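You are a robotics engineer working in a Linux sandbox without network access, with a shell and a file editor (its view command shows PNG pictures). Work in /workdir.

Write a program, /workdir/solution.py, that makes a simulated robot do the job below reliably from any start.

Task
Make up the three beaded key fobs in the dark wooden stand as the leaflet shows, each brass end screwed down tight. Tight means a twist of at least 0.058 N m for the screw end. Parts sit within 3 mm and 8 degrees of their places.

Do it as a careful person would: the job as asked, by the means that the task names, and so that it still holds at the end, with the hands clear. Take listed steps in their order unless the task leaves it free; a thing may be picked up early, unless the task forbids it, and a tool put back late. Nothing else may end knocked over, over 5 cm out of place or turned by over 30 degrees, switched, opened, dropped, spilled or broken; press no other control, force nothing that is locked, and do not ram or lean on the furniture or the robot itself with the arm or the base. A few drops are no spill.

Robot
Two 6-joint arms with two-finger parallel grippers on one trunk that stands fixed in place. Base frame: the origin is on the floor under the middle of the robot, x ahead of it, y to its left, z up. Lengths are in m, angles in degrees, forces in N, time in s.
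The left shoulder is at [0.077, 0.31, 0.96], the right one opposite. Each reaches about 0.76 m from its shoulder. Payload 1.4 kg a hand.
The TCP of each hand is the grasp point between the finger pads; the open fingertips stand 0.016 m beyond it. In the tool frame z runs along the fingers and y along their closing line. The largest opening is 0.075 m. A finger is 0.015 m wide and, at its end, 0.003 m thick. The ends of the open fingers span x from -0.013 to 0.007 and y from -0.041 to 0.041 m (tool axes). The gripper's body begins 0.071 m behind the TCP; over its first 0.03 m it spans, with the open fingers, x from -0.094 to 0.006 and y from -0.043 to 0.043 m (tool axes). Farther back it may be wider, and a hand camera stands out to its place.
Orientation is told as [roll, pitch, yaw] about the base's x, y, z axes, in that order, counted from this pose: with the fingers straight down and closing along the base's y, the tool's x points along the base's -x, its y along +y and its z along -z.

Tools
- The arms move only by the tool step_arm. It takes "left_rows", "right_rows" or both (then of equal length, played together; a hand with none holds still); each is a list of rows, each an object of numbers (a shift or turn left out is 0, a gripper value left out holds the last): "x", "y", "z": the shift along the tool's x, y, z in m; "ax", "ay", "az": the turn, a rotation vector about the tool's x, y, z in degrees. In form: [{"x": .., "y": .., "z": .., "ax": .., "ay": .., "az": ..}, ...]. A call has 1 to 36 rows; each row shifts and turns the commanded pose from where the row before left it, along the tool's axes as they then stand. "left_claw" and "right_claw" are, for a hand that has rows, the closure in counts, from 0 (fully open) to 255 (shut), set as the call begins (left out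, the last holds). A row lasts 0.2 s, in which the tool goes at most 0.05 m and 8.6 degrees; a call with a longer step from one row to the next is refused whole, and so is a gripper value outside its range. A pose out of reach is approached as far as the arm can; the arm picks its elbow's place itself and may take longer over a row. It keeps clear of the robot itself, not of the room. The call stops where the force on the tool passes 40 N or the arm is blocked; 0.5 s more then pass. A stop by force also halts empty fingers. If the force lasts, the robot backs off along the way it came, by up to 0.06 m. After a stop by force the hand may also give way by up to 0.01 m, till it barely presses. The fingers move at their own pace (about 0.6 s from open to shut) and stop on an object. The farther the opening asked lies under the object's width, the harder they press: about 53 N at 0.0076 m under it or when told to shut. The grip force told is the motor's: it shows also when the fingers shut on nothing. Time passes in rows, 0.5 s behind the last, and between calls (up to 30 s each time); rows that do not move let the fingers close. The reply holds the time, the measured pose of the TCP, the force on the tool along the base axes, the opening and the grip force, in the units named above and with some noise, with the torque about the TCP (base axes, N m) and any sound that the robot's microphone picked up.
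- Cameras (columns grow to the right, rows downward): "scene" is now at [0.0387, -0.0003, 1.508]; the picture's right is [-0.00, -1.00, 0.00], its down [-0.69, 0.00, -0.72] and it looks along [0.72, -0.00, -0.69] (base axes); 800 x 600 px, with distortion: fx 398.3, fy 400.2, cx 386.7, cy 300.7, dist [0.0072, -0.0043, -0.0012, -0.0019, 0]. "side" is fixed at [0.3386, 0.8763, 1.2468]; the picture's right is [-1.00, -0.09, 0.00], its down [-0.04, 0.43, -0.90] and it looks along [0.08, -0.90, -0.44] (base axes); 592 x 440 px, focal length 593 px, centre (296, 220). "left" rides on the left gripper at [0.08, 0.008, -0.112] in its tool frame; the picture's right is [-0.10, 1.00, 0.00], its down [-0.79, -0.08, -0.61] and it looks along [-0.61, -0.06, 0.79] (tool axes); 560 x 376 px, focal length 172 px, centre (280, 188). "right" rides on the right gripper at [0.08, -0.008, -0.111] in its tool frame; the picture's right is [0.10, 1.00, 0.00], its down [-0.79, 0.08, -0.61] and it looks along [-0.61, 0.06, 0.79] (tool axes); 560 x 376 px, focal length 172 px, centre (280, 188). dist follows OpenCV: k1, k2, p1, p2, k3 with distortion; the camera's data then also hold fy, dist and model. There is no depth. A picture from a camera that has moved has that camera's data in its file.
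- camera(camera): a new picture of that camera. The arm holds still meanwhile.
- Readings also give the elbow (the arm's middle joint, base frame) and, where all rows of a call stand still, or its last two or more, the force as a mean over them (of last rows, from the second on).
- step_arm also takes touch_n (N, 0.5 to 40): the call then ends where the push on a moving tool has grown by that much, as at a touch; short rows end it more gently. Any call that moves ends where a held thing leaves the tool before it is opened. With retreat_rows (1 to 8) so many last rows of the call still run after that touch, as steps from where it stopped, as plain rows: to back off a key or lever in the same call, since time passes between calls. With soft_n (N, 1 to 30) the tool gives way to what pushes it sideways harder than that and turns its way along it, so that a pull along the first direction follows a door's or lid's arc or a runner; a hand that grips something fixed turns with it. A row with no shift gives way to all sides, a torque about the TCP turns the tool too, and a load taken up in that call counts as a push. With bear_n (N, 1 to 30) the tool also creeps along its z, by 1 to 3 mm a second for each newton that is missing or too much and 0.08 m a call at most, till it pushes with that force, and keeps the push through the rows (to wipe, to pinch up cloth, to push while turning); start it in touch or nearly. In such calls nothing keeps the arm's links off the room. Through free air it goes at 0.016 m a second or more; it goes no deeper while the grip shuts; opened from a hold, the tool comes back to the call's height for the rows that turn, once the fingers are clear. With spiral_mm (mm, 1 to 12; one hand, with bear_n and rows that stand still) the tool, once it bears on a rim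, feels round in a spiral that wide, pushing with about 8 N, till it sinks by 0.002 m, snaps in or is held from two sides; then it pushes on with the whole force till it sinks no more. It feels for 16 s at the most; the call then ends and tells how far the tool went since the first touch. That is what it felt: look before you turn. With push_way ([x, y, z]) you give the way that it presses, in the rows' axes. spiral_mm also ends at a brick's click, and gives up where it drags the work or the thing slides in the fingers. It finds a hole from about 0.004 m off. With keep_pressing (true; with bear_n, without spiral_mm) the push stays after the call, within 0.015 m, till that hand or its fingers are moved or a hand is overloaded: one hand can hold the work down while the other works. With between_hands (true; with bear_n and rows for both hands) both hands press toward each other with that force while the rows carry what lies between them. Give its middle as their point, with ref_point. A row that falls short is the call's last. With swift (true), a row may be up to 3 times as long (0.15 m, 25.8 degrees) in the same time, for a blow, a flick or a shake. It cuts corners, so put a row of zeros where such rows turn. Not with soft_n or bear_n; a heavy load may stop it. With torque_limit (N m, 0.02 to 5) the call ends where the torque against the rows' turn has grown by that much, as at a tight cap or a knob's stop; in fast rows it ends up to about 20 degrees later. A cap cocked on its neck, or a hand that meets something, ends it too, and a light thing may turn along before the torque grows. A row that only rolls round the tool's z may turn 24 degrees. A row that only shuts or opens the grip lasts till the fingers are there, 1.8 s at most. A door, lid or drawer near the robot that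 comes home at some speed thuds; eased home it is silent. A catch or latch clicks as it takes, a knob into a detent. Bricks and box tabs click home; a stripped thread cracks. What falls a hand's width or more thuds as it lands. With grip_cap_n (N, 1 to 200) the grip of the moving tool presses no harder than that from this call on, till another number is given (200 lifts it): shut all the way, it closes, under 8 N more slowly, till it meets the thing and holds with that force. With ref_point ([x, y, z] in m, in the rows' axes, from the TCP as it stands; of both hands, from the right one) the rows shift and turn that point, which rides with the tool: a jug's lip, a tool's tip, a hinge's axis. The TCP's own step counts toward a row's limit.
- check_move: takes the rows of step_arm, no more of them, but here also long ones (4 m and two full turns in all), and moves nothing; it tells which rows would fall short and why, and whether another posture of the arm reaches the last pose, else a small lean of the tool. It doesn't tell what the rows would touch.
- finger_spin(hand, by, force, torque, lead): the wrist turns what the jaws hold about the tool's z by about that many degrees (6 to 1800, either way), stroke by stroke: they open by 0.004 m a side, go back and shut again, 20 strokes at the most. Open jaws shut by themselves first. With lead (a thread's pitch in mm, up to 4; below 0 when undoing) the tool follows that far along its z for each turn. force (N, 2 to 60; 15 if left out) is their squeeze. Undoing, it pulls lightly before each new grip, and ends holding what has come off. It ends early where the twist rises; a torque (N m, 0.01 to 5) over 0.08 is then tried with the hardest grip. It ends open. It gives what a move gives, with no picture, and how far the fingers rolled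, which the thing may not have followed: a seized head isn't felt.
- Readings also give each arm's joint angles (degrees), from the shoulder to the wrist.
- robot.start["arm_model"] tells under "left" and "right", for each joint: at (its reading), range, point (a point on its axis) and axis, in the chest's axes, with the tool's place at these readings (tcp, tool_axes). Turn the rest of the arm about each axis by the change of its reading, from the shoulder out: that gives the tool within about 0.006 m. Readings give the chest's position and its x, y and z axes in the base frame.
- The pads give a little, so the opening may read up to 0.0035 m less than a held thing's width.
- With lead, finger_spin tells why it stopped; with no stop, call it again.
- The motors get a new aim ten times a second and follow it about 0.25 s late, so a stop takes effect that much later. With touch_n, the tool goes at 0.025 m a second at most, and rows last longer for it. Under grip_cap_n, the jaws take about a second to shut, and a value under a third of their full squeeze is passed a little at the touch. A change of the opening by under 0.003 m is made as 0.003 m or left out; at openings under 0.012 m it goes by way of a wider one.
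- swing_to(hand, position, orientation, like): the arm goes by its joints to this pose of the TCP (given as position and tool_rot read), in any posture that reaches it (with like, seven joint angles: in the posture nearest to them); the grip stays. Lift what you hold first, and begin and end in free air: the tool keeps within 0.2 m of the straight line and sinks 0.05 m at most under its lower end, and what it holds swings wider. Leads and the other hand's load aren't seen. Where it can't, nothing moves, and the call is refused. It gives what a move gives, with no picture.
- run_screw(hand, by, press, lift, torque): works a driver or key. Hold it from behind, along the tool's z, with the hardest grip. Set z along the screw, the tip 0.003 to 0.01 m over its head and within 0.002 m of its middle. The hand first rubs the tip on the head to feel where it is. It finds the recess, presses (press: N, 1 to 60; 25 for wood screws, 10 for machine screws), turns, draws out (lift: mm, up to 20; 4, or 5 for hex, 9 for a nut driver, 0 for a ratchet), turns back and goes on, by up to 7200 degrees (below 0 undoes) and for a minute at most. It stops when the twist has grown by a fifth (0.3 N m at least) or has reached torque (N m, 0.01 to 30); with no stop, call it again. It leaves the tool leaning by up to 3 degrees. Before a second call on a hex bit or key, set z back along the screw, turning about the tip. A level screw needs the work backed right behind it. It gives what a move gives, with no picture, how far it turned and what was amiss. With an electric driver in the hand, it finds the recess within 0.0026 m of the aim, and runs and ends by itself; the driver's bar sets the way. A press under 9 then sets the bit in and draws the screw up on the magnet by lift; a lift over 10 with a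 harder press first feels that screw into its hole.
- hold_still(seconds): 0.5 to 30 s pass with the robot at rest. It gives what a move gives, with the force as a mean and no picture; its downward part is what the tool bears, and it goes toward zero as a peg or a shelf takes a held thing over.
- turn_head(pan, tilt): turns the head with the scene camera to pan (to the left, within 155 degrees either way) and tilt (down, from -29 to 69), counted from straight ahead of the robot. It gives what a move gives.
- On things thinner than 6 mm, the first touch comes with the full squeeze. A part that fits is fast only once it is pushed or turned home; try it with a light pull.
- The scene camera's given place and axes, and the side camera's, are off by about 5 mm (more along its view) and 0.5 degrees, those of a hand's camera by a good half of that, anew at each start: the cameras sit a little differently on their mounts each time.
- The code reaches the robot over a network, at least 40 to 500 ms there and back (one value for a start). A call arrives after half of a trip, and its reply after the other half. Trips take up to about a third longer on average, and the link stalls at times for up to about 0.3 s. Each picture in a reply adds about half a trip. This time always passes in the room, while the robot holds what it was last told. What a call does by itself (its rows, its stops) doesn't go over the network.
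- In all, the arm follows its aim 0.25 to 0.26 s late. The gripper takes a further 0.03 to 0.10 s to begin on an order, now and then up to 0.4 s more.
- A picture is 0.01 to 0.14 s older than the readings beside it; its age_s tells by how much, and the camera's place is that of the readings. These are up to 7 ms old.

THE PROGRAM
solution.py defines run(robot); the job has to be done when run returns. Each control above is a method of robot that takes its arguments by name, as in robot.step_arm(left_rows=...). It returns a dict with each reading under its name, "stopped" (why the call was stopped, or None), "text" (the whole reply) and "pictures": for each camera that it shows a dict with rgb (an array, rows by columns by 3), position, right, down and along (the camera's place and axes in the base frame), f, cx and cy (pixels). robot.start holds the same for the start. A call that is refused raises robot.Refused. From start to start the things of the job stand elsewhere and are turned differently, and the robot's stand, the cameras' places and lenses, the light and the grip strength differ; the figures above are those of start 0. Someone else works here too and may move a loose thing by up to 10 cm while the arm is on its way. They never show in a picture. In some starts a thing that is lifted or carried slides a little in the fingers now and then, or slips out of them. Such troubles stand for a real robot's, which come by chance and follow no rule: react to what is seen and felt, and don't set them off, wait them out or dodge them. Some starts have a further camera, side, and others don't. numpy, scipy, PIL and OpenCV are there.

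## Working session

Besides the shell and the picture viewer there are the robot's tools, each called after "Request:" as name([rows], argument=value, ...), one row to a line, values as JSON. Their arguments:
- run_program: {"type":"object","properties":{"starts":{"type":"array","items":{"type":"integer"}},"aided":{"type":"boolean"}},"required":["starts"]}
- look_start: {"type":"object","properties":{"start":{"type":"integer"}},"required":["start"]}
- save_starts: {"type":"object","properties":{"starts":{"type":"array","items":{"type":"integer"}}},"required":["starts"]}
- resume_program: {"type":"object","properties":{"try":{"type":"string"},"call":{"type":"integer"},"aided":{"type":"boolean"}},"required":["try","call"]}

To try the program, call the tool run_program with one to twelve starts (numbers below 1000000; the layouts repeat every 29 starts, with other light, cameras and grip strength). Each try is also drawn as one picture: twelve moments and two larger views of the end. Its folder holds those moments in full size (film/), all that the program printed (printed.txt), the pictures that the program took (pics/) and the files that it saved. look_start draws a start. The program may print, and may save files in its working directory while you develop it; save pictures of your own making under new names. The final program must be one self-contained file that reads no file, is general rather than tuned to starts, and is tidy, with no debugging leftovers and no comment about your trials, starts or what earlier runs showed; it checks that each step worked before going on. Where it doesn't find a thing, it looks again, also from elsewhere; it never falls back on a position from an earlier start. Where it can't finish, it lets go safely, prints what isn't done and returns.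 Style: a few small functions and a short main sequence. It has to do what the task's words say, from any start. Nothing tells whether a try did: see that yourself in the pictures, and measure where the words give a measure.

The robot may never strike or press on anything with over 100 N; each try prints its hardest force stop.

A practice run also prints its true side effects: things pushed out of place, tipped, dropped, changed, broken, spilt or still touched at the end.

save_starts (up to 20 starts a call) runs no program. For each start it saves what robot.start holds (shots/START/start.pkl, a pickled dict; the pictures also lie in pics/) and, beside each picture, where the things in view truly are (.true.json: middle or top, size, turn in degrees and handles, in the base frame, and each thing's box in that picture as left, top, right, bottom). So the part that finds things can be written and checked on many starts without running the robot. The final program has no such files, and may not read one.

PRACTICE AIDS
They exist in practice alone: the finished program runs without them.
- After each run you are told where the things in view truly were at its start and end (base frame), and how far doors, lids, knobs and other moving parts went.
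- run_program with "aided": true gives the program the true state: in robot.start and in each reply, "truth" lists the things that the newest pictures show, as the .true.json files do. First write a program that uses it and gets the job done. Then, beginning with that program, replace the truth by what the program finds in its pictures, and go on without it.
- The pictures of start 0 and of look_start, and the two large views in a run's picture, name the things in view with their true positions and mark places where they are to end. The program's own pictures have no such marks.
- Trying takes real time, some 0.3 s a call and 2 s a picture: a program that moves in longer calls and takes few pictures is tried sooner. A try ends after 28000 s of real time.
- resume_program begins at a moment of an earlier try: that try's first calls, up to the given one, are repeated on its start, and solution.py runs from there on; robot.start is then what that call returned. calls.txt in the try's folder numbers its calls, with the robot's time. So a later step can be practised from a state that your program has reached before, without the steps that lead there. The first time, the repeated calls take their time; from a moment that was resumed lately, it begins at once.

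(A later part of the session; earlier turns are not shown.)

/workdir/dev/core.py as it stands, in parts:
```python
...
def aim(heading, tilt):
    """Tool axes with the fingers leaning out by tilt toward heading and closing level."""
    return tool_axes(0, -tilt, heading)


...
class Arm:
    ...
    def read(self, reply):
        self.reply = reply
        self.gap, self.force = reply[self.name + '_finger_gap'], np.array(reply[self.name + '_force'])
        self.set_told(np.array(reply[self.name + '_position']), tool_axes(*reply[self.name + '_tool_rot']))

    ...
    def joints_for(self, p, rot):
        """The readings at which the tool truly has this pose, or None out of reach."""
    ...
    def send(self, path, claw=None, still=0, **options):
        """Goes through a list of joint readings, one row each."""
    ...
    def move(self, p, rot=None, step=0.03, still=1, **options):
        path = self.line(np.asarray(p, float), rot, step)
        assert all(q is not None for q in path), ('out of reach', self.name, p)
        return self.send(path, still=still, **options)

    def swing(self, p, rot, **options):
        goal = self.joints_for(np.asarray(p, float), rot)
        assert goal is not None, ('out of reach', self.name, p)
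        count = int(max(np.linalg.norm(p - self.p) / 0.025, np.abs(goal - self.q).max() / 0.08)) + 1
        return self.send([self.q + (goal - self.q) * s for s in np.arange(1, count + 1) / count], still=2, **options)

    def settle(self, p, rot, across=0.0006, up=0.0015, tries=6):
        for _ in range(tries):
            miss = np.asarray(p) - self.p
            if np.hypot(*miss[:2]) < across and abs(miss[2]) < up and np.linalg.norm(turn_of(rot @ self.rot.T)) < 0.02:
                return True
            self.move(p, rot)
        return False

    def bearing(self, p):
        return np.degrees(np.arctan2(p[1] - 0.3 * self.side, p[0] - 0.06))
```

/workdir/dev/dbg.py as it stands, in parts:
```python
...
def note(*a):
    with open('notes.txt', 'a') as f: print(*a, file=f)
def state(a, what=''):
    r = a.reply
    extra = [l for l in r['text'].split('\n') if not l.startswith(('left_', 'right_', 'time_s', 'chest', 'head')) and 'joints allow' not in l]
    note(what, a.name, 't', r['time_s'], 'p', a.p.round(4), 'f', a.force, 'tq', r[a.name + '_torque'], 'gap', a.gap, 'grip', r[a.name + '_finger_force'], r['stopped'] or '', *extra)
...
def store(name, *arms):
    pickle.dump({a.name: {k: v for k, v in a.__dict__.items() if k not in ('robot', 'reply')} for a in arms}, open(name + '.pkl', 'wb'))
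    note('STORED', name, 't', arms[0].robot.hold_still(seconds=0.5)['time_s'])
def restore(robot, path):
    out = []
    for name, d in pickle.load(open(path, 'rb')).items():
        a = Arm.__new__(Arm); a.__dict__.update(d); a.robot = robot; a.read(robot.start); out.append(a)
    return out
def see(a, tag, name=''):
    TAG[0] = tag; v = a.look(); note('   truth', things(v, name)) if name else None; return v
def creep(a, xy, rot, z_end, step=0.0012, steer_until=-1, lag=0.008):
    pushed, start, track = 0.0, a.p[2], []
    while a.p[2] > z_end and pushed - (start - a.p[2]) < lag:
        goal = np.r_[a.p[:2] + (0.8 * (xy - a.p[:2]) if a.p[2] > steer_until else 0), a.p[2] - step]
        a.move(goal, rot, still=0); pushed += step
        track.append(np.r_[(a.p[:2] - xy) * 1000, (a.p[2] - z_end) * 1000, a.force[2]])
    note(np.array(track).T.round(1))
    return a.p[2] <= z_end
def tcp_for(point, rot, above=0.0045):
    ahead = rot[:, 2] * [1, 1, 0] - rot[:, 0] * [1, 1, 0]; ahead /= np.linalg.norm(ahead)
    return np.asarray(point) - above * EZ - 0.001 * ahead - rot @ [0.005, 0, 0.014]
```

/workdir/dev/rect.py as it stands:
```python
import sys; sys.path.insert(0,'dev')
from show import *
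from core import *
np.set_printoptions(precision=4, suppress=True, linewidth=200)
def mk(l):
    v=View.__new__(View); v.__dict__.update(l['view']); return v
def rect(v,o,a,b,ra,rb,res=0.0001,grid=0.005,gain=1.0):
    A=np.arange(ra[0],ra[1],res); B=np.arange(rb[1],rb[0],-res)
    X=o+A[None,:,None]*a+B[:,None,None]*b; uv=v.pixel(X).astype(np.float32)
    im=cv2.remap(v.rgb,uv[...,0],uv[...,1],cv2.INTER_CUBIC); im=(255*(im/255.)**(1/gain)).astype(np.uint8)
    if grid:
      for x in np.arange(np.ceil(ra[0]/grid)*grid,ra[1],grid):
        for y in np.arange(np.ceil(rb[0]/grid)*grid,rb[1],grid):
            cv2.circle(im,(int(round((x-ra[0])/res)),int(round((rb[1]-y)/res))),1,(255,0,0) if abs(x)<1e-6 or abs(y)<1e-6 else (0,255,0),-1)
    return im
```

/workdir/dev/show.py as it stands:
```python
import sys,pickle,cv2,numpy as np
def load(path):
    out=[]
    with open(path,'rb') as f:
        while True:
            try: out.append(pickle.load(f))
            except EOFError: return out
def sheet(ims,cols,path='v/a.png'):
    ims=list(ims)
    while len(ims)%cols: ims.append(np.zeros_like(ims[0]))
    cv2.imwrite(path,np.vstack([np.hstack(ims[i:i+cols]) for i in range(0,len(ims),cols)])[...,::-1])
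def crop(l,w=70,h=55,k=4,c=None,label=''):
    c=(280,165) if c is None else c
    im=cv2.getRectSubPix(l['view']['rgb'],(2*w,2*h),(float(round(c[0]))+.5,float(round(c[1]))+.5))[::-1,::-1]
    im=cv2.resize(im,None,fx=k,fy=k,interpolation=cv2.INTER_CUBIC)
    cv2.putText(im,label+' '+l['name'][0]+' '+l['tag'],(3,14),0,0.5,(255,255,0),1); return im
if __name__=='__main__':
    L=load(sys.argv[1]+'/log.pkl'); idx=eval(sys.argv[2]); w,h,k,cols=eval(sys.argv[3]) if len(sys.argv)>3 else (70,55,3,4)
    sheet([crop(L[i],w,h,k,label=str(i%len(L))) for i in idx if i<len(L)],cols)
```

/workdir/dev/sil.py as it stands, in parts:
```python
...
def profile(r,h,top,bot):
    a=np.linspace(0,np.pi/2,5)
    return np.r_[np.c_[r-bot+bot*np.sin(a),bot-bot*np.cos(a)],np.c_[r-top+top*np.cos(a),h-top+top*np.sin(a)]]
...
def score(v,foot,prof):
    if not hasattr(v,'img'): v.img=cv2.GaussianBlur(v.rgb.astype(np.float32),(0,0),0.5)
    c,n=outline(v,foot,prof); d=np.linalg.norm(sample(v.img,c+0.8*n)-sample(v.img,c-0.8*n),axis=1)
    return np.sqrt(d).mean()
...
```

```bash
cd /workdir; cat > dev/e8.py <<'EOF'
def arc(a, centre, held, h0, h1, tilt, dz=0.0, per=5):
    n = int(abs(h1 - h0) / per) + 1
    return [a.joints_for(centre + [0, 0, dz * s] - aim(h0 + (h1 - h0) * s, tilt) @ held, aim(h0 + (h1 - h0) * s, tilt)) for s in np.arange(1, n + 1) / n]
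def run(robot):
    L, R = restore(robot, '/workdir/runs/012_start0/pushed.pkl')
    L.move(L.p + [0, 0, 0.016], step=0.004); state(L, 'unload')
    L.send([], claw=150, still=3); L.move(L.p + [0, 0, 0.09], step=0.02); see(L, 'left', 'bead bar')
    R.move(R.p + [-0.02, -0.05, 0.0])
    T = 40
    end = np.array([0.4492, 0.0357, 0.7708]); rot = aim(L.bearing(end), T); goal = tcp_for(end, rot, 0.005)
    L.swing(goal + [0, 0, 0.13], rot, claw=150); see(L, 'above'); L.move(goal + [0, 0, 0.015], rot, step=0.02); see(L, 'above')
    creep(L, goal[:2], rot, goal[2] + 0.0005, step=0.002); state(L, 'at'); see(L, 'at')
    L.send([], claw=255, still=6, grip_cap_n=15); state(L, 'closed'); v = see(L, 'closed')
    held = L.rot.T @ (end - L.p); held[1] = 0; note('held', held)
    L.move(L.p + [0, 0, 0.13], step=0.02); state(L, 'lifted'); see(L, 'lifted', 'bead bar'); note(L.p + L.rot @ held)
    rod = np.array([0.6, 0.0846, 0.838]); H0 = 5; rot = aim(H0, T); base = rod + [0, 0, 0.00775] - rot @ held
    L.swing(base + [0, 0, 0.04], rot); see(L, 'over'); note(L.p + L.rot @ held)
    L.move(base + [0, 0, 0.012], rot, step=0.005); see(L, 'over')
    L.held = held; store('end', L, R)
    ok = creep(L, base[:2], rot, base[2] - 0.009, step=0.0015, steer_until=base[2] - 0.001, lag=0.011)
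    state(L, 'down %s' % ok); v = see(L, 'down', 'bead bar'); note(L.p + L.rot @ held); see(R, 'obs')
    store('down', L, R)
    for k in range(6):
        c = np.r_[rod[:2], (L.p + L.rot @ held)[2]]
        L.send(arc(L, c, held, H0, H0 - 55, T), still=1); state(L, 'turned'); see(L, 'turned', 'bead bar'); note(L.p + L.rot @ held)
        L.send([], claw=165, still=3); state(L, 'open'); see(L, 'open'); see(R, 'obs')
        L.send(arc(L, c, held, H0 - 55, H0, T), still=1); state(L, 'back'); note(L.p + L.rot @ held)
        L.settle(c - rot @ held, rot, across=0.001); note(L.p + L.rot @ held)
        L.send([], claw=255, still=6); state(L, 'shut'); see(L, 'shut', 'bead bar')
EOF
cat dev/core.py dev/dbg.py dev/e8.py > solution.py
```

```text
(no output)
```

Request:
resume_program(try="012_start0", call=104, aided=true)

```text
start 0: the program ran to its end; ended at 255 s after 109 calls; force stops 0; side effects: fob end is still touched; picture: runs/014_start0/film.png
truly, at the start (base frame, m): bead bar middle [0.472, 0.06, 0.789], turned -85.0 degrees; bead bar middle [0.476, 0.01, 0.789], turned -85.0 degrees; bead bar middle [0.481, -0.04, 0.789], turned -85.0 degrees; black disc bead middle [0.558, 0.319, 0.749], turned 65.0 degrees; orange barrel bead middle [0.449, -0.261, 0.751], turned 111.0 degrees; white disc bead middle [0.514, -0.285, 0.749], turned 111.0 degrees; orange barrel bead middle [0.469, -0.307, 0.751], turned 111.0 degrees; black disc bead middle [0.513, 0.336, 0.749], turned 65.0 degrees; blue barrel bead middle [0.494, -0.246, 0.751], turned 111.0 degrees; white barrel bead middle [0.536, 0.272, 0.751], turned 65.0 degrees; red barrel bead middle [0.494, 0.294, 0.751], turned 65.0 degrees; blue barrel bead middle [0.586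, -0.204, 0.751], turned 111.0 degrees; green barrel bead middle [0.445, 0.312, 0.751], turned 65.0 degrees; yellow barrel bead middle [0.601, -0.254, 0.751], turned 111.0 degrees; brown barrel bead middle [0.605, 0.299, 0.751], turned 65.0 degrees; green barrel bead middle [0.537, -0.225, 0.751], turned 111.0 degrees
truly, at the end (base frame, m): bead bar middle [0.6, 0.084, 0.793], turned -93.0 degrees; bead bar middle [0.475, 0.01, 0.789], turned -84.0 degrees; bead bar middle [0.48, -0.039, 0.789], turned -84.0 degrees; black disc bead middle [0.558, 0.319, 0.749], turned 65.0 degrees; orange barrel bead middle [0.449, -0.261, 0.751], turned 111.0 degrees; white disc bead middle [0.514, -0.285, 0.749], turned 111.0 degrees; orange barrel bead middle [0.469, -0.307, 0.751], turned 111.0 degrees; black disc bead middle [0.513, 0.336, 0.749], turned 65.0 degrees; blue barrel bead middle [0.494, -0.246, 0.751], turned 111.0 degrees; white barrel bead middle [0.536, 0.272, 0.751], turned 65.0 degrees; red barrel bead middle [0.494, 0.294, 0.751], turned 65.0 degrees; blue barrel bead middle [0.586, -0.204, 0.751], turned 111.0 degrees; green barrel bead middle [0.445, 0.312, 0.751], turned 65.0 degrees; yellow barrel bead middle [0.601, -0.254, 0.751], turned 111.0 degrees; brown barrel bead middle [0.605, 0.299, 0.751], turned 65.0 degrees; green barrel bead middle [0.537, -0.225, 0.751], turned 111.0 degrees
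```

```bash
cd /workdir; export OMP_NUM_THREADS=1; cat runs/014_start0/notes.txt | cut -c1-220; python dev/show.py runs/014_start0 "range(2,26)" "(50,40,3,6)"
```

```text
unload left t 121.1 p [0.6    0.0851 0.8148] f [-2.6  0.5 -0.2] tq [0.03, 0.0, 0.04] gap 0.0029 grip 28.6 
look left left share 0.82 [ 0.09  0.15  0.05  0.13 -0.3   0.24]
   truth [([0.6, 0.084, 0.793], -90.0, 0), ([0.475, 0.01, 0.789], -84.0, 0), ([0.48, -0.039, 0.789], -84.0, 0)]
look left above share 0.84 [ 0.08  0.03  0.    0.06 -0.26 -0.33]
look left above share 0.82 [-0.04 -0.06 -0.08  0.76  0.59 -0.05]
[[-1.6 -2.2  0.4  0.6  2.3  0.5  0.1 -0.2 -0.8 -0.1]
 [-0.3  0.8  0.7  0.8 -1.  -0.  -0.3 -0.3  1.   0.7]
 [16.9 13.  10.5  8.7  8.9  5.8  3.7  3.6  0.6 -1.4]
 [ 1.   0.2  1.6  0.4  2.6  0.8  1.   1.7 -0.2  1.2]]
at left t 140.7 p [0.444  0.0398 0.7788] f [-3.8  2.7  1.2] tq [0.02, 0.02, -0.02] gap 0.0308 grip 0.1 
look left at share 0.80 [-0.09 -0.04 -0.11  0.36  0.53 -0.16]
closed left t 143.8 p [0.4449 0.0388 0.7792] f [-0.9  0.3 -0.9] tq [0.01, -0.01, -0.02] gap 0.0154 grip 13.1 
look left closed share 0.80 [-0.05 -0.09 -0.02  0.35  0.4  -0.05]
held [0.0023 0.     0.0089]
lifted left t 146.4 p [0.4429 0.0404 0.9007] f [ 0.3 -0.4 -0.4] tq [-0.01, -0.02, -0.01] gap 0.0154 grip 13.2 
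look left lifted share 0.84 [ 0.01  0.02 -0.06  0.27  0.2  -0.07]
   truth [([0.6, 0.084, 0.793], -90.0, 0), ([0.475, 0.01, 0.789], -84.0, 0), ([0.48, -0.039, 0.789], -84.0, 0)]
[0.4469 0.0377 0.8924]
look left over share 0.77 [-0.05 -0.03 -0.05  0.2  -0.13  0.1 ]
[0.6005 0.0826 0.8935]
look left over share 0.74 [-0.05 -0.06 -0.08 -0.04 -0.25 -0.32]
STORED end t 154.1
[[-0.9 -0.9  0.8  0.5  0.2 -0.  -0.3  0.5 -0.2  0.5  0.5  2.   3.2  3.   3.9  4.7  4.8  4.7]
 [ 0.4  1.4  0.3 -0.7 -0.4 -0.3  0.3 -0.8 -0.4 -1.1 -0.2 -1.  -1.3 -1.6 -1.7 -1.7 -2.1 -2. ]
 [14.6 13.4 16.  16.4 14.8 13.  10.6  9.3  6.9  7.1  6.7  7.6  6.8  6.4  6.6  6.6  6.4  6.4]
 [ 0.3 -1.  -0.6  1.3 -0.1  0.5  0.5  0.9  0.7 -0.1  0.7  0.6  1.5 -0.7  0.9  2.7  4.3  2.3]]
down False left t 169.9 p [0.6007 0.0823 0.8514] f [-0.6  1.   2.3] tq [0.05, -0.02, -0.03] gap 0.0154 grip 13.1 
look left down share 0.70 [ 0.08 -0.16  0.11  0.5   0.63  0.15]
   truth [([0.602, 0.084, 0.793], -91.0, 3), ([0.475, 0.01, 0.789], -84.0, 0), ([0.48, -0.039, 0.789], -84.0, 0)]
[0.6058 0.0839 0.8441]
look right obs share 0.74 [-0.05  0.05 -0.03  0.38 -0.22 -0.4 ]
STORED down t 171.7
turned left t 175.0 p [0.5987 0.0862 0.8521] f [-2.6  0.6  1.7] tq [-0.02, -0.1, 0.0] gap 0.0154 grip 13.0 
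look left turned share 0.76 [ 0.06 -0.08  0.11  0.21 -0.58  0.34]
   truth [([0.6, 0.084, 0.793], -94.0, 2), ([0.475, 0.01, 0.789], -84.0, 0), ([0.48, -0.039, 0.789], -84.0, 0)]
[0.6019 0.0817 0.8442]
open left t 176.7 p [0.5923 0.0871 0.8438] f [-2.2  0.7 -0.6] tq [0.0, -0.02, 0.0] gap 0.0262 grip 0.0 
look left open share 0.75 [ 0.15  0.01  0.07  0.11 -0.86  0.16]
look right obs share 0.74 [-0.04  0.02 -0.04  0.21 -0.18 -0.26]
back left t 180.6 p [0.5946 0.0864 0.849 ] f [-2.1  0.8 -0.4] tq [0.0, -0.01, -0.02] gap 0.0262 grip 0.0 
[0.5986 0.0867 0.8407]
[0.6006 0.0842 0.844 ]
shut left t 184.3 p [0.5966 0.084  0.8524] f [ 1.8 -0.6  1.1] tq [0.05, 0.05, -0.01] gap 0.015 grip 14.4 
look left shut share 0.72 [-0.   -0.06  0.   -0.   -0.01 -0.29]
   truth [([0.6, 0.084, 0.793], -93.0, 0), ([0.475, 0.01, 0.789], -84.0, 0), ([0.48, -0.039, 0.789], -84.0, 0)]
turned left t 187.9 p [0.5968 0.0873 0.852 ] f [-2.4 -0.4  0.6] tq [0.01, -0.02, 0.05] gap 0.015 grip 14.3 
look left turned share 0.77 [ 0.11  0.06  0.01 -0.23 -0.85  0.07]
   truth [([0.6, 0.084, 0.793], -94.0, 1), ([0.475, 0.01, 0.789], -84.0, 0), ([0.48, -0.039, 0.789], -84.0, 0)]
[0.6    0.0834 0.8441]
open left t 189.7 p [0.5968 0.0866 0.8522] f [-2.2  0.3  0.3] tq [0.01, -0.01, 0.02] gap 0.026 grip 0.0 
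look left open share 0.76 [ 0.09  0.03  0.02 -0.1  -0.73  0.15]
look right obs share 0.75 [-0.03  0.04  0.01  0.32 -0.12 -0.28]
back left t 193.6 p [0.5944 0.0859 0.8523] f [-2.3  0.5 -0.5] tq [-0.01, -0.04, -0.03] gap 0.026 grip 0.1 
[0.5984 0.0862 0.844 ]
[0.5997 0.0844 0.8445]
shut left t 197.3 p [0.596  0.0837 0.852 ] f [ 0.3  0.5 -0.2] tq [-0.01, 0.04, -0.01] gap 0.015 grip 14.4 
look left shut share 0.73 [-0.02 -0.03  0.02 -0.14 -0.09 -0.4 ]
   truth [([0.6, 0.084, 0.793], -94.0, 0), ([0.475, 0.01, 0.789], -84.0, 0), ([0.48, -0.039, 0.789], -84.0, 0)]
turned left t 200.9 p [0.5966 0.0875 0.8513] f [-1.8 -0.3  0.3] tq [0.04, -0.01, 0.02] gap 0.015 grip 15.0 
look left turned share 0.77 [ 0.06  0.07  0.03 -0.18 -0.55 -0.03]
   truth [([0.6, 0.085, 0.793], -94.0, 0), ([0.475, 0.01, 0.789], -84.0, 0), ([0.48, -0.039, 0.789], -84.0, 0)]
[0.6    0.0838 0.8433]
open left t 202.7 p [0.5966 0.0876 0.8513] f [-1.7 -0.5 -0.2] tq [-0.02, 0.0, -0.03] gap 0.026 grip 0.1 
look left open share 0.77 [ 0.1   0.02  0.06 -0.25 -0.55  0.09]
look right obs share 0.74 [-0.05  0.03  0.    0.27 -0.03 -0.12]
back left t 206.6 p [0.5959 0.0865 0.8526] f [-1.6  1.7 -0.6] tq [0.02, -0.01, 0.0] gap 0.026 grip 0.1 
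[0.5999 0.0868 0.8443]
[0.5999 0.084  0.8435]
shut left t 211.4 p [0.5964 0.0834 0.8513] f [-2.2  0.8 -0.2] tq [-0.02, -0.06, 0.03] gap 0.0154 grip 13.6 
look left shut share 0.72 [ 0.01 -0.07 -0.   -0.03 -0.11 -0.23]
   truth [([0.6, 0.084, 0.793], -94.0, 1), ([0.475, 0.01, 0.789], -84.0, 0), ([0.48, -0.039, 0.789], -84.0, 0)]
turned left t 215.0 p [0.5962 0.087  0.8511] f [-1.6  0.8 -0.7] tq [-0.03, 0.0, 0.04] gap 0.0154 grip 13.6 
look left turned share 0.77 [ 0.07  0.02  0.02 -0.34 -0.5   0.1 ]
   truth [([0.599, 0.085, 0.793], -94.0, 1), ([0.475, 0.01, 0.789], -84.0, 0), ([0.48, -0.039, 0.789], -84.0, 0)]
[0.5997 0.0833 0.8428]
open left t 216.8 p [0.596  0.0871 0.8513] f [-2.5  0.2 -0.4] tq [0.01, 0.0, 0.0] gap 0.0262 grip 0.0 
look left open share 0.76 [ 0.06  0.02  0.02 -0.04 -0.7   0.03]
look right obs share 0.75 [-0.03  0.01  0.    0.14 -0.1  -0.11]
back left t 220.7 p [0.5952 0.0858 0.8505] f [ 2.2  0.  -0.2] tq [-0.01, 0.02, -0.03] gap 0.0262 grip 0.0 
[0.5992 0.0861 0.8423]
[0.5993 0.0849 0.8418]
shut left t 228.6 p [0.5955 0.0846 0.8516] f [2.1 0.  0.3] tq [-0.03, 0.06, 0.01] gap 0.0154 grip 15.3 
look left shut share 0.74 [ 0.05  0.01  0.03  0.06  0.37 -0.58]
   truth [([0.6, 0.085, 0.793], -93.0, 1), ([0.475, 0.01, 0.789], -84.0, 0), ([0.48, -0.039, 0.789], -84.0, 0)]
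turned left t 232.2 p [0.5971 0.0889 0.8532] f [-1.7  0.9 -1.3] tq [-0.01, -0.03, 0.05] gap 0.0154 grip 15.1 
look left turned share 0.77 [ 0.06  0.04  0.01 -0.04 -0.39  0.04]
   truth [([0.6, 0.085, 0.796], -94.0, 0), ([0.475, 0.01, 0.789], -84.0, 0), ([0.48, -0.039, 0.789], -84.0, 0)]
[0.6005 0.0849 0.8453]
open left t 234.0 p [0.5968 0.0881 0.8533] f [-1.2  0.9  0. ] tq [0.04, 0.01, -0.01] gap 0.0264 grip 0.0 
look left open share 0.77 [ 0.06  0.05  0.09 -0.12  0.18 -0.14]
look right obs share 0.74 [-0.02 -0.01  0.    0.18 -0.06 -0.23]
back left t 237.9 p [0.5962 0.0865 0.8546] f [-0.3  0.5  0. ] tq [-0.06, 0.03, -0.01] gap 0.0264 grip 0.1 
[0.6002 0.0868 0.8464]
[0.5994 0.0838 0.8439]
shut left t 241.6 p [0.5965 0.083  0.8516] f [ 2.4 -2.1  1.2] tq [0.0, 0.05, 0.02] gap 0.0154 grip 14.8 
look left shut share 0.73 [ 0.01 -0.03  0.03 -0.05 -0.24 -0.23]
   truth [([0.6, 0.084, 0.793], -92.0, 1), ([0.475, 0.01, 0.789], -84.0, 0), ([0.48, -0.039, 0.789], -84.0, 0)]
turned left t 245.2 p [0.5962 0.0863 0.8514] f [-2.4  0.6  1.1] tq [0.01, -0.03, 0.0] gap 0.0154 grip 15.0 
look left turned share 0.77 [ 0.05  0.    0.04  0.06 -0.37  0.05]
   truth [([0.6, 0.084, 0.793], -94.0, 1), ([0.475, 0.01, 0.789], -84.0, 0), ([0.48, -0.039, 0.789], -84.0, 0)]
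[0.5996 0.0828 0.8433]
open left t 247.0 p [0.5964 0.0864 0.8516] f [-2.3  0.5 -0.1] tq [0.01, -0.01, 0.05] gap 0.0262 grip 0.1 
look left open share 0.76 [ 0.07  0.01  0.02 -0.39 -0.26 -0.02]
look right obs share 0.74 [-0.05  0.01  0.01  0.19  0.04 -0.15]
back left t 250.9 p [0.5945 0.0868 0.851 ] f [-7.   4.  -0.7] tq [-0.06, -0.06, -0.03] gap 0.0262 grip 0.0 
[0.5985 0.0871 0.8427]
[0.5995 0.0841 0.8446]
shut left t 254.6 p [0.5955 0.0836 0.8513] f [ 0.6 -0.2  0.3] tq [0.0, 0.0, -0.02] gap 0.015 grip 13.3 
look left shut share 0.72 [ 0.01 -0.    0.02 -0.04 -0.28 -0.19]
   truth [([0.6, 0.084, 0.793], -93.0, 1), ([0.475, 0.01, 0.789], -84.0, 0), ([0.48, -0.039, 0.789], -84.0, 0)]
```

View /workdir/v/a.png

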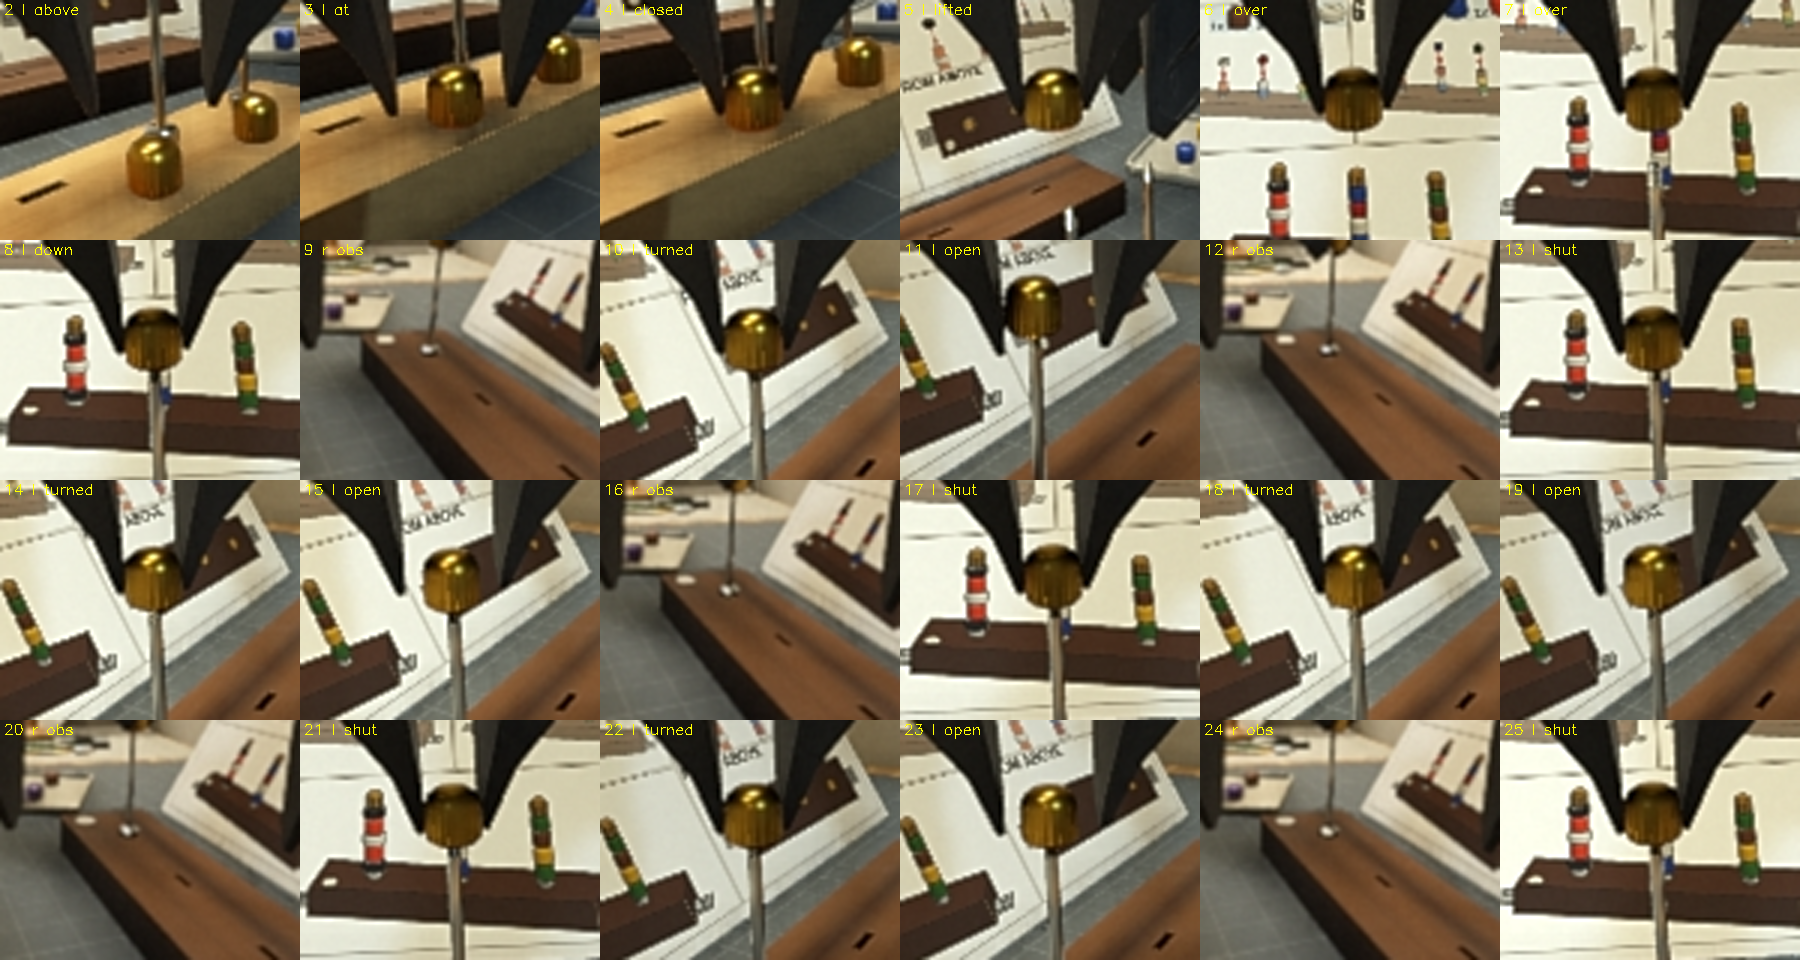

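```bash
cd /workdir; tail -3 runs/014_start0/calls.txt; cat > dev/e9.py <<'EOF'
def arc(a, centre, held, h0, h1, tilt, dz=0.0, per=5):
    n = int(abs(h1 - h0) / per) + 1
    return [a.joints_for(centre + [0, 0, dz * s] - aim(h0 + (h1 - h0) * s, tilt) @ held, aim(h0 + (h1 - h0) * s, tilt)) for s in np.arange(1, n + 1) / n]
def run(robot):
    L, R = restore(robot, '/workdir/runs/014_start0/down.pkl')
    held = L.held; T = 40; H0 = 5
    c = np.array([0.6, 0.0846, 0.8435]); rot = aim(H0, T)
    R.move(R.p + [0.0, 0.02, 0.03])
    for k in range(45):
        note('--- stroke', k)
        L.send(arc(L, c, held, H0, H0 - 60, T), still=3); state(L, 'turned'); note(L.p + L.rot @ held, 'heading', np.degrees(np.arctan2(L.rot[1, 2], L.rot[0, 2])).round(1))
        L.send([], claw=165, still=3); state(L, 'open')
        L.send(arc(L, c, held, H0 - 60, H0, T), still=1)
        L.settle(c - rot @ held, rot, across=0.0012, up=0.001); note(L.p + L.rot @ held)
        if k % 2 == 0: see(L, 'open', 'bead bar')
        L.send([], claw=255, still=7, grip_cap_n=8); state(L, 'shut')
        c[2] -= 0.0001
EOF
cat dev/core.py dev/dbg.py dev/e9.py > solution.py
```

```text
211 251.9 s step_arm
212 254.6 s step_arm
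213 254.7 s camera
```

Request:
resume_program(try="014_start0", call=213, aided=true)

```text
start 0: the program ran to its end; ended at 846 s after 260 calls; force stops 0; side effects: fob end is still touched; picture: runs/015_start0/film.png
truly, at the start (base frame, m): bead bar middle [0.472, 0.06, 0.789], turned -85.0 degrees; bead bar middle [0.476, 0.01, 0.789], turned -85.0 degrees; bead bar middle [0.481, -0.04, 0.789], turned -85.0 degrees; black disc bead middle [0.558, 0.319, 0.749], turned 65.0 degrees; orange barrel bead middle [0.449, -0.261, 0.751], turned 111.0 degrees; white disc bead middle [0.514, -0.285, 0.749], turned 111.0 degrees; orange barrel bead middle [0.469, -0.307, 0.751], turned 111.0 degrees; black disc bead middle [0.513, 0.336, 0.749], turned 65.0 degrees; blue barrel bead middle [0.494, -0.246, 0.751], turned 111.0 degrees; white barrel bead middle [0.536, 0.272, 0.751], turned 65.0 degrees; red barrel bead middle [0.494, 0.294, 0.751], turned 65.0 degrees; blue barrel bead middle [0.586, -0.204, 0.751], turned 111.0 degrees; green barrel bead middle [0.445, 0.312, 0.751], turned 65.0 degrees; yellow barrel bead middle [0.601, -0.254, 0.751], turned 111.0 degrees; brown barrel bead middle [0.605, 0.299, 0.751], turned 65.0 degrees; green barrel bead middle [0.537, -0.225, 0.751], turned 111.0 degrees
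truly, at the end (base frame, m): bead bar middle [0.6, 0.084, 0.793], turned -94.0 degrees; bead bar middle [0.475, 0.01, 0.789], turned -84.0 degrees; bead bar middle [0.48, -0.039, 0.789], turned -84.0 degrees; black disc bead middle [0.558, 0.319, 0.749], turned 65.0 degrees; orange barrel bead middle [0.449, -0.261, 0.751], turned 111.0 degrees; white disc bead middle [0.514, -0.285, 0.749], turned 111.0 degrees; orange barrel bead middle [0.469, -0.307, 0.751], turned 111.0 degrees; black disc bead middle [0.513, 0.336, 0.749], turned 65.0 degrees; blue barrel bead middle [0.494, -0.246, 0.751], turned 111.0 degrees; white barrel bead middle [0.536, 0.272, 0.751], turned 65.0 degrees; red barrel bead middle [0.494, 0.294, 0.751], turned 65.0 degrees; blue barrel bead middle [0.586, -0.204, 0.751], turned 111.0 degrees; green barrel bead middle [0.445, 0.312, 0.751], turned 65.0 degrees; yellow barrel bead middle [0.601, -0.254, 0.751], turned 111.0 degrees; brown barrel bead middle [0.605, 0.299, 0.751], turned 65.0 degrees; green barrel bead middle [0.537, -0.225, 0.751], turned 111.0 degrees
```

```bash
cd /workdir; export OMP_NUM_THREADS=1; grep -A1 "^turned" runs/015_start0/notes.txt | grep -v "^--" | paste - - | cut -c1-220; cat > v/a.py <<'EOF'
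exec(open('dev/sil.py').read())
prof=profile(.0078,.0155,.0053,.0018)
for run in ('014','015'):
  for l in load(f'runs/{run}_start0/log.pkl'):
    if l['tag']!='open': continue
    v=mk(l); 
    t=[t for t in l['truth'] if t['name']=='bead bar'][0]
    def f(x): return -score(v,np.array([0.6,0.0846,0.8364])+x/1000,prof)-0*0+0.02*(x[0]**2+x[1]**2)
    best=min((minimize(f,np.array(x0,float),method='Nelder-Mead',options=dict(initial_simplex=np.array(x0)+np.r_[np.zeros((1,3)),np.eye(3)],xatol=.02,fatol=.001)) for x0 in ([0,0,0],[0,0,-2],[0,0,-4],[0,0,-6])),key=lambda r:r.fun)
    print(run,l['t'],best.x.round(2),round(best.fun,2),t['centre'],t['tilt'])
EOF
python v/a.py; python dev/show.py runs/015_start0 "range(0,24)" "(35,35,4,6)"
```

```text
turned left t 260.0 p [0.5974 0.0878 0.8508] f [-2.8  2.1  0. ] tq [0.02, -0.03, 0.03] gap 0.015 grip 13.7 	[0.5997 0.0846 0.8425] heading -54.4
turned left t 273.0 p [0.5964 0.0884 0.8509] f [-2.7  0.2  0.3] tq [-0.02, -0.04, 0.0] gap 0.0154 grip 11.8 	[0.5987 0.0852 0.8426] heading -54.5
turned left t 285.7 p [0.5963 0.0876 0.8511] f [-2.3  0.2 -0.1] tq [-0.03, -0.05, 0.01] gap 0.0156 grip 11.4 	[0.5986 0.0844 0.8428] heading -54.2
turned left t 297.5 p [0.5968 0.0871 0.8515] f [-3.   1.4  0.4] tq [-0.01, -0.01, 0.03] gap 0.0156 grip 5.6 	[0.5991 0.0839 0.8432] heading -54.4
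turned left t 309.1 p [0.597  0.0886 0.8505] f [-2.7  0.9  1.1] tq [0.02, -0.01, 0.06] gap 0.0154 grip 10.1 	[0.5993 0.0854 0.8422] heading -54.9
turned left t 323.2 p [0.5972 0.087  0.8508] f [-1.4  0.8  0. ] tq [0.03, -0.03, 0.04] gap 0.0156 grip 11.3 	[0.5995 0.0838 0.8425] heading -54.2
turned left t 335.9 p [0.5972 0.0873 0.8513] f [-2.3  0.2 -0.2] tq [-0.02, -0.01, 0.0] gap 0.0154 grip 10.6 	[0.5995 0.0839 0.8431] heading -55.1
turned left t 347.7 p [0.5973 0.0889 0.8503] f [-2.4  0.  -0.1] tq [0.02, 0.02, 0.05] gap 0.0156 grip 6.3 	[0.5996 0.0857 0.842 ] heading -54.5
turned left t 365.4 p [0.5988 0.0868 0.8535] f [-2.5  0.7  0.3] tq [-0.01, 0.03, 0.02] gap 0.0154 grip 9.6 	[0.6012 0.0834 0.8452] heading -55.0
turned left t 378.3 p [0.5967 0.088  0.8501] f [-2.4  0.9  0.1] tq [-0.03, 0.0, 0.0] gap 0.0156 grip 6.1 	[0.599  0.0848 0.8418] heading -54.5
turned left t 389.9 p [0.5971 0.0888 0.851 ] f [-2.4 -0.1  0. ] tq [0.03, -0.01, 0.07] gap 0.0154 grip 9.2 	[0.5994 0.0856 0.8427] heading -54.5
turned left t 403.0 p [0.5965 0.0881 0.8505] f [-2.7  1.  -1.1] tq [0.0, 0.0, 0.02] gap 0.0154 grip 10.4 	[0.5988 0.0849 0.8422] heading -54.7
turned left t 415.7 p [0.5963 0.0877 0.8496] f [-2.8  1.3 -0.4] tq [0.02, 0.02, 0.05] gap 0.0158 grip 6.2 	[0.5986 0.0845 0.8413] heading -54.4
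turned left t 429.8 p [0.5967 0.0891 0.8484] f [-2.6  0.4 -0.5] tq [0.01, -0.03, 0.01] gap 0.0154 grip 9.6 	[0.5989 0.0859 0.8401] heading -54.3
turned left t 442.4 p [0.597  0.0873 0.8508] f [-2.5 -0.4  0.4] tq [0.0, -0.06, 0.05] gap 0.0154 grip 10.3 	[0.5993 0.0841 0.8425] heading -54.6
turned left t 454.4 p [0.5979 0.087  0.8509] f [ 1.2 -0.2  0.5] tq [0.01, 0.06, 0.05] gap 0.0156 grip 5.9 	[0.6002 0.0837 0.8427] heading -54.9
turned left t 466.0 p [0.5968 0.0885 0.8491] f [-1.1  0.4  0.6] tq [0.04, -0.01, 0.02] gap 0.0154 grip 10.8 	[0.5991 0.0853 0.8407] heading -54.4
turned left t 478.9 p [0.5964 0.0884 0.8491] f [-2.3  0.8 -0.7] tq [-0.01, 0.02, 0.04] gap 0.0154 grip 9.3 	[0.5986 0.0852 0.8408] heading -54.8
turned left t 491.7 p [0.5968 0.088  0.8493] f [-2.5 -0.1  0.4] tq [0.03, 0.0, -0.01] gap 0.0154 grip 10.8 	[0.5992 0.0848 0.841 ] heading -54.6
turned left t 508.1 p [0.5956 0.0891 0.8511] f [ 0.5  0.5 -0.2] tq [0.01, 0.01, 0.05] gap 0.0156 grip 11.3 	[0.5979 0.0858 0.8428] heading -54.2
turned left t 520.8 p [0.5975 0.0855 0.8498] f [-2.2  1.2 -0.1] tq [0.01, -0.04, 0.03] gap 0.0154 grip 10.1 	[0.5998 0.0823 0.8416] heading -54.2
turned left t 533.8 p [0.5954 0.0882 0.8489] f [-2.3 -0.5  0.1] tq [0.03, -0.03, 0.02] gap 0.0156 grip 6.1 	[0.5977 0.085  0.8406] heading -54.4
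turned left t 547.6 p [0.5964 0.0879 0.8504] f [-2.3  0.1 -0.2] tq [-0.02, -0.02, 0.0] gap 0.0156 grip 5.5 	[0.5987 0.0847 0.8421] heading -54.4
turned left t 560.6 p [0.5968 0.0869 0.8492] f [-2.9  0.7 -0.8] tq [0.0, -0.03, 0.01] gap 0.0158 grip 5.4 	[0.5991 0.0837 0.8409] heading -54.7
turned left t 576.5 p [0.5954 0.0892 0.851 ] f [-1.4  0.8 -0.3] tq [-0.01, 0.02, 0.02] gap 0.0154 grip 8.9 	[0.5977 0.086  0.8427] heading -54.8
turned left t 590.6 p [0.5962 0.0873 0.8492] f [-2.  -0.2  0.6] tq [0.0, -0.03, 0.02] gap 0.0154 grip 10.6 	[0.5986 0.0841 0.8409] heading -54.4
turned left t 603.3 p [0.5966 0.0891 0.8471] f [ 0.9 -0.3 -0.5] tq [0.03, 0.06, 0.01] gap 0.0156 grip 6.8 	[0.5988 0.0859 0.8388] heading -54.9
turned left t 616.2 p [0.597  0.0878 0.8485] f [-3.   0.8  0.5] tq [0.02, -0.03, 0.05] gap 0.0154 grip 11.2 	[0.5993 0.0846 0.8402] heading -54.7
turned left t 628.7 p [0.597  0.0883 0.8479] f [-2.7  0.5  0. ] tq [0.03, -0.04, 0.05] gap 0.0156 grip 5.8 	[0.5993 0.0851 0.8396] heading -54.8
turned left t 642.8 p [0.5963 0.0877 0.8473] f [-1.8  0.1 -0.2] tq [0.03, -0.02, -0.01] gap 0.0158 grip 6.9 	[0.5986 0.0845 0.839 ] heading -54.4
turned left t 654.4 p [0.5972 0.0884 0.8477] f [-2.9  0.3  0.7] tq [0.01, -0.02, 0.08] gap 0.0154 grip 8.7 	[0.5995 0.0852 0.8394] heading -54.9
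turned left t 667.3 p [0.5972 0.0882 0.8478] f [-2.1  0.8 -0.3] tq [-0.03, -0.03, 0.08] gap 0.0156 grip 6.0 	[0.5995 0.085  0.8395] heading -54.4
turned left t 678.9 p [0.5991 0.0865 0.8494] f [-2.1  0.2  1. ] tq [-0.03, -0.04, 0.07] gap 0.015 grip 8.7 	[0.6015 0.0833 0.8411] heading -54.1
turned left t 692.0 p [0.5968 0.0891 0.8469] f [-3.2  0.1 -0.9] tq [0.02, -0.01, 0.11] gap 0.0156 grip 9.4 	[0.5991 0.0859 0.8386] heading -54.8
turned left t 710.0 p [0.5985 0.0874 0.85  ] f [-1.5  0.7 -0.4] tq [0.0, 0.01, 0.07] gap 0.015 grip 8.5 	[0.6009 0.0841 0.8417] heading -54.4
turned left t 723.0 p [0.5951 0.0897 0.846 ] f [-2.7  0.2 -0.4] tq [0.01, -0.01, 0.1] gap 0.0156 grip 7.5 	[0.5974 0.0866 0.8376] heading -54.2
turned left t 735.4 p [0.597  0.0883 0.8473] f [-2.3  0.1  0.4] tq [-0.01, 0.0, 0.06] gap 0.0158 grip 6.1 	[0.5993 0.085  0.8391] heading -54.6
turned left t 747.4 p [0.5973 0.0887 0.8478] f [ 0.3  0.3 -0.6] tq [0.04, 0.01, 0.05] gap 0.0156 grip 10.3 	[0.5996 0.0854 0.8395] heading -54.5
turned left t 760.1 p [0.5961 0.0903 0.8468] f [-2.   0.6 -0.2] tq [0.02, 0.0, 0.05] gap 0.0156 grip 6.3 	[0.5984 0.087  0.8385] heading -54.7
turned left t 773.0 p [0.5976 0.0879 0.8471] f [-1.8  0.8  0. ] tq [-0.04, 0.0, 0.08] gap 0.0156 grip 9.6 	[0.5999 0.0846 0.8389] heading -54.7
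turned left t 784.4 p [0.5979 0.087  0.8479] f [-1.4 -0.4  0.5] tq [-0.02, -0.01, 0.02] gap 0.0156 grip 6.3 	[0.6002 0.0837 0.8397] heading -54.7
turned left t 797.5 p [0.5959 0.0892 0.8469] f [-2.4 -1.1  0.1] tq [0.05, -0.01, 0.1] gap 0.0156 grip 9.7 	[0.5981 0.086  0.8385] heading -54.3
turned left t 812.4 p [0.5974 0.088  0.8475] f [-2.4  0.  -1.1] tq [0.02, -0.04, 0.06] gap 0.0156 grip 10.0 	[0.5997 0.0847 0.8392] heading -54.6
turned left t 824.8 p [0.596  0.0893 0.8454] f [ 1.9 -1.2  0.1] tq [0.02, 0.01, 0.06] gap 0.0156 grip 9.2 	[0.5982 0.0861 0.837 ] heading -54.7
turned left t 837.5 p [0.5971 0.0887 0.8471] f [-1.   0.8 -0.1] tq [-0.02, 0.01, 0.07] gap 0.0156 grip 6.6 	[0.5994 0.0855 0.8388] heading -54.3
014 176.7 [-0.06 -0.2  -0.82] -9.77 [0.6, 0.085, 0.793] 0
014 189.7 [-0.46  0.22 -0.76] -11.58 [0.6, 0.085, 0.793] 0
014 202.7 [-0.54  0.8  -0.82] -10.72 [0.6, 0.085, 0.793] 0
014 216.8 [-0.58  0.86 -1.03] -10.53 [0.6, 0.085, 0.793] 0
014 234.0 [ 0.8  -0.66 -1.58] -10.57 [0.6, 0.085, 0.793] 0
014 247.0 [-1.38  1.4  -0.84] -11.05 [0.6, 0.085, 0.793] 0
015 265.9 [ 1.17 -0.16 -1.84] -15.03 [0.6, 0.085, 0.793] 0
015 290.6 [ 1.37 -0.1  -1.99] -14.5 [0.6, 0.085, 0.793] 0
015 316.2 [ 0.9  -0.   -2.15] -14.51 [0.6, 0.085, 0.793] 0
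015 340.8 [ 1.09 -0.16 -2.35] -14.49 [0.6, 0.085, 0.793] 0
015 371.4 [ 1.36 -0.22 -2.69] -14.01 [0.6, 0.085, 0.793] 0
015 395.9 [ 0.7  -0.05 -2.88] -13.86 [0.6, 0.085, 0.793] 0
015 422.8 [ 0.89  0.14 -3.07] -14.53 [0.6, 0.085, 0.793] 0
015 447.3 [ 1.18 -0.2  -3.43] -14.6 [0.6, 0.085, 0.793] 0
015 471.9 [ 1.18 -0.24 -3.58] -13.99 [0.6, 0.085, 0.793] 0
015 501.0 [ 0.89  0.17 -3.67] -14.79 [0.6, 0.085, 0.793] 0
015 526.8 [ 1.01 -0.06 -3.94] -14.4 [0.6, 0.085, 0.793] 0
015 553.6 [ 1.42  0.27 -4.22] -14.0 [0.6, 0.085, 0.793] 0
015 583.6 [ 0.34  0.52 -4.22] -14.33 [0.6, 0.085, 0.793] 0
015 609.3 [ 1.12 -0.29 -4.65] -14.31 [0.6, 0.085, 0.793] 0
015 635.7 [ 1.19 -0.15 -4.91] -14.56 [0.6, 0.085, 0.793] 0
015 660.4 [ 1.09 -0.19 -5.06] -14.39 [0.6, 0.085, 0.793] 0
015 684.8 [ 0.84  0.18 -5.03] -14.36 [0.6, 0.085, 0.793] 0
015 716.0 [ 0.92  0.38 -5.06] -14.1 [0.6, 0.085, 0.793] 0
015 740.4 [ 1.1   0.22 -5.18] -13.92 [0.6, 0.085, 0.793] 0
015 766.1 [ 1.08  0.07 -5.17] -14.06 [0.6, 0.085, 0.793] 0
015 790.5 [ 1.06 -0.1  -5.13] -14.71 [0.6, 0.085, 0.793] 0
015 817.4 [ 1.31 -0.19 -5.15] -14.23 [0.6, 0.085, 0.793] 0
015 842.5 [ 1.27 -0.17 -5.16] -14.17 [0.6, 0.085, 0.793] 0
```

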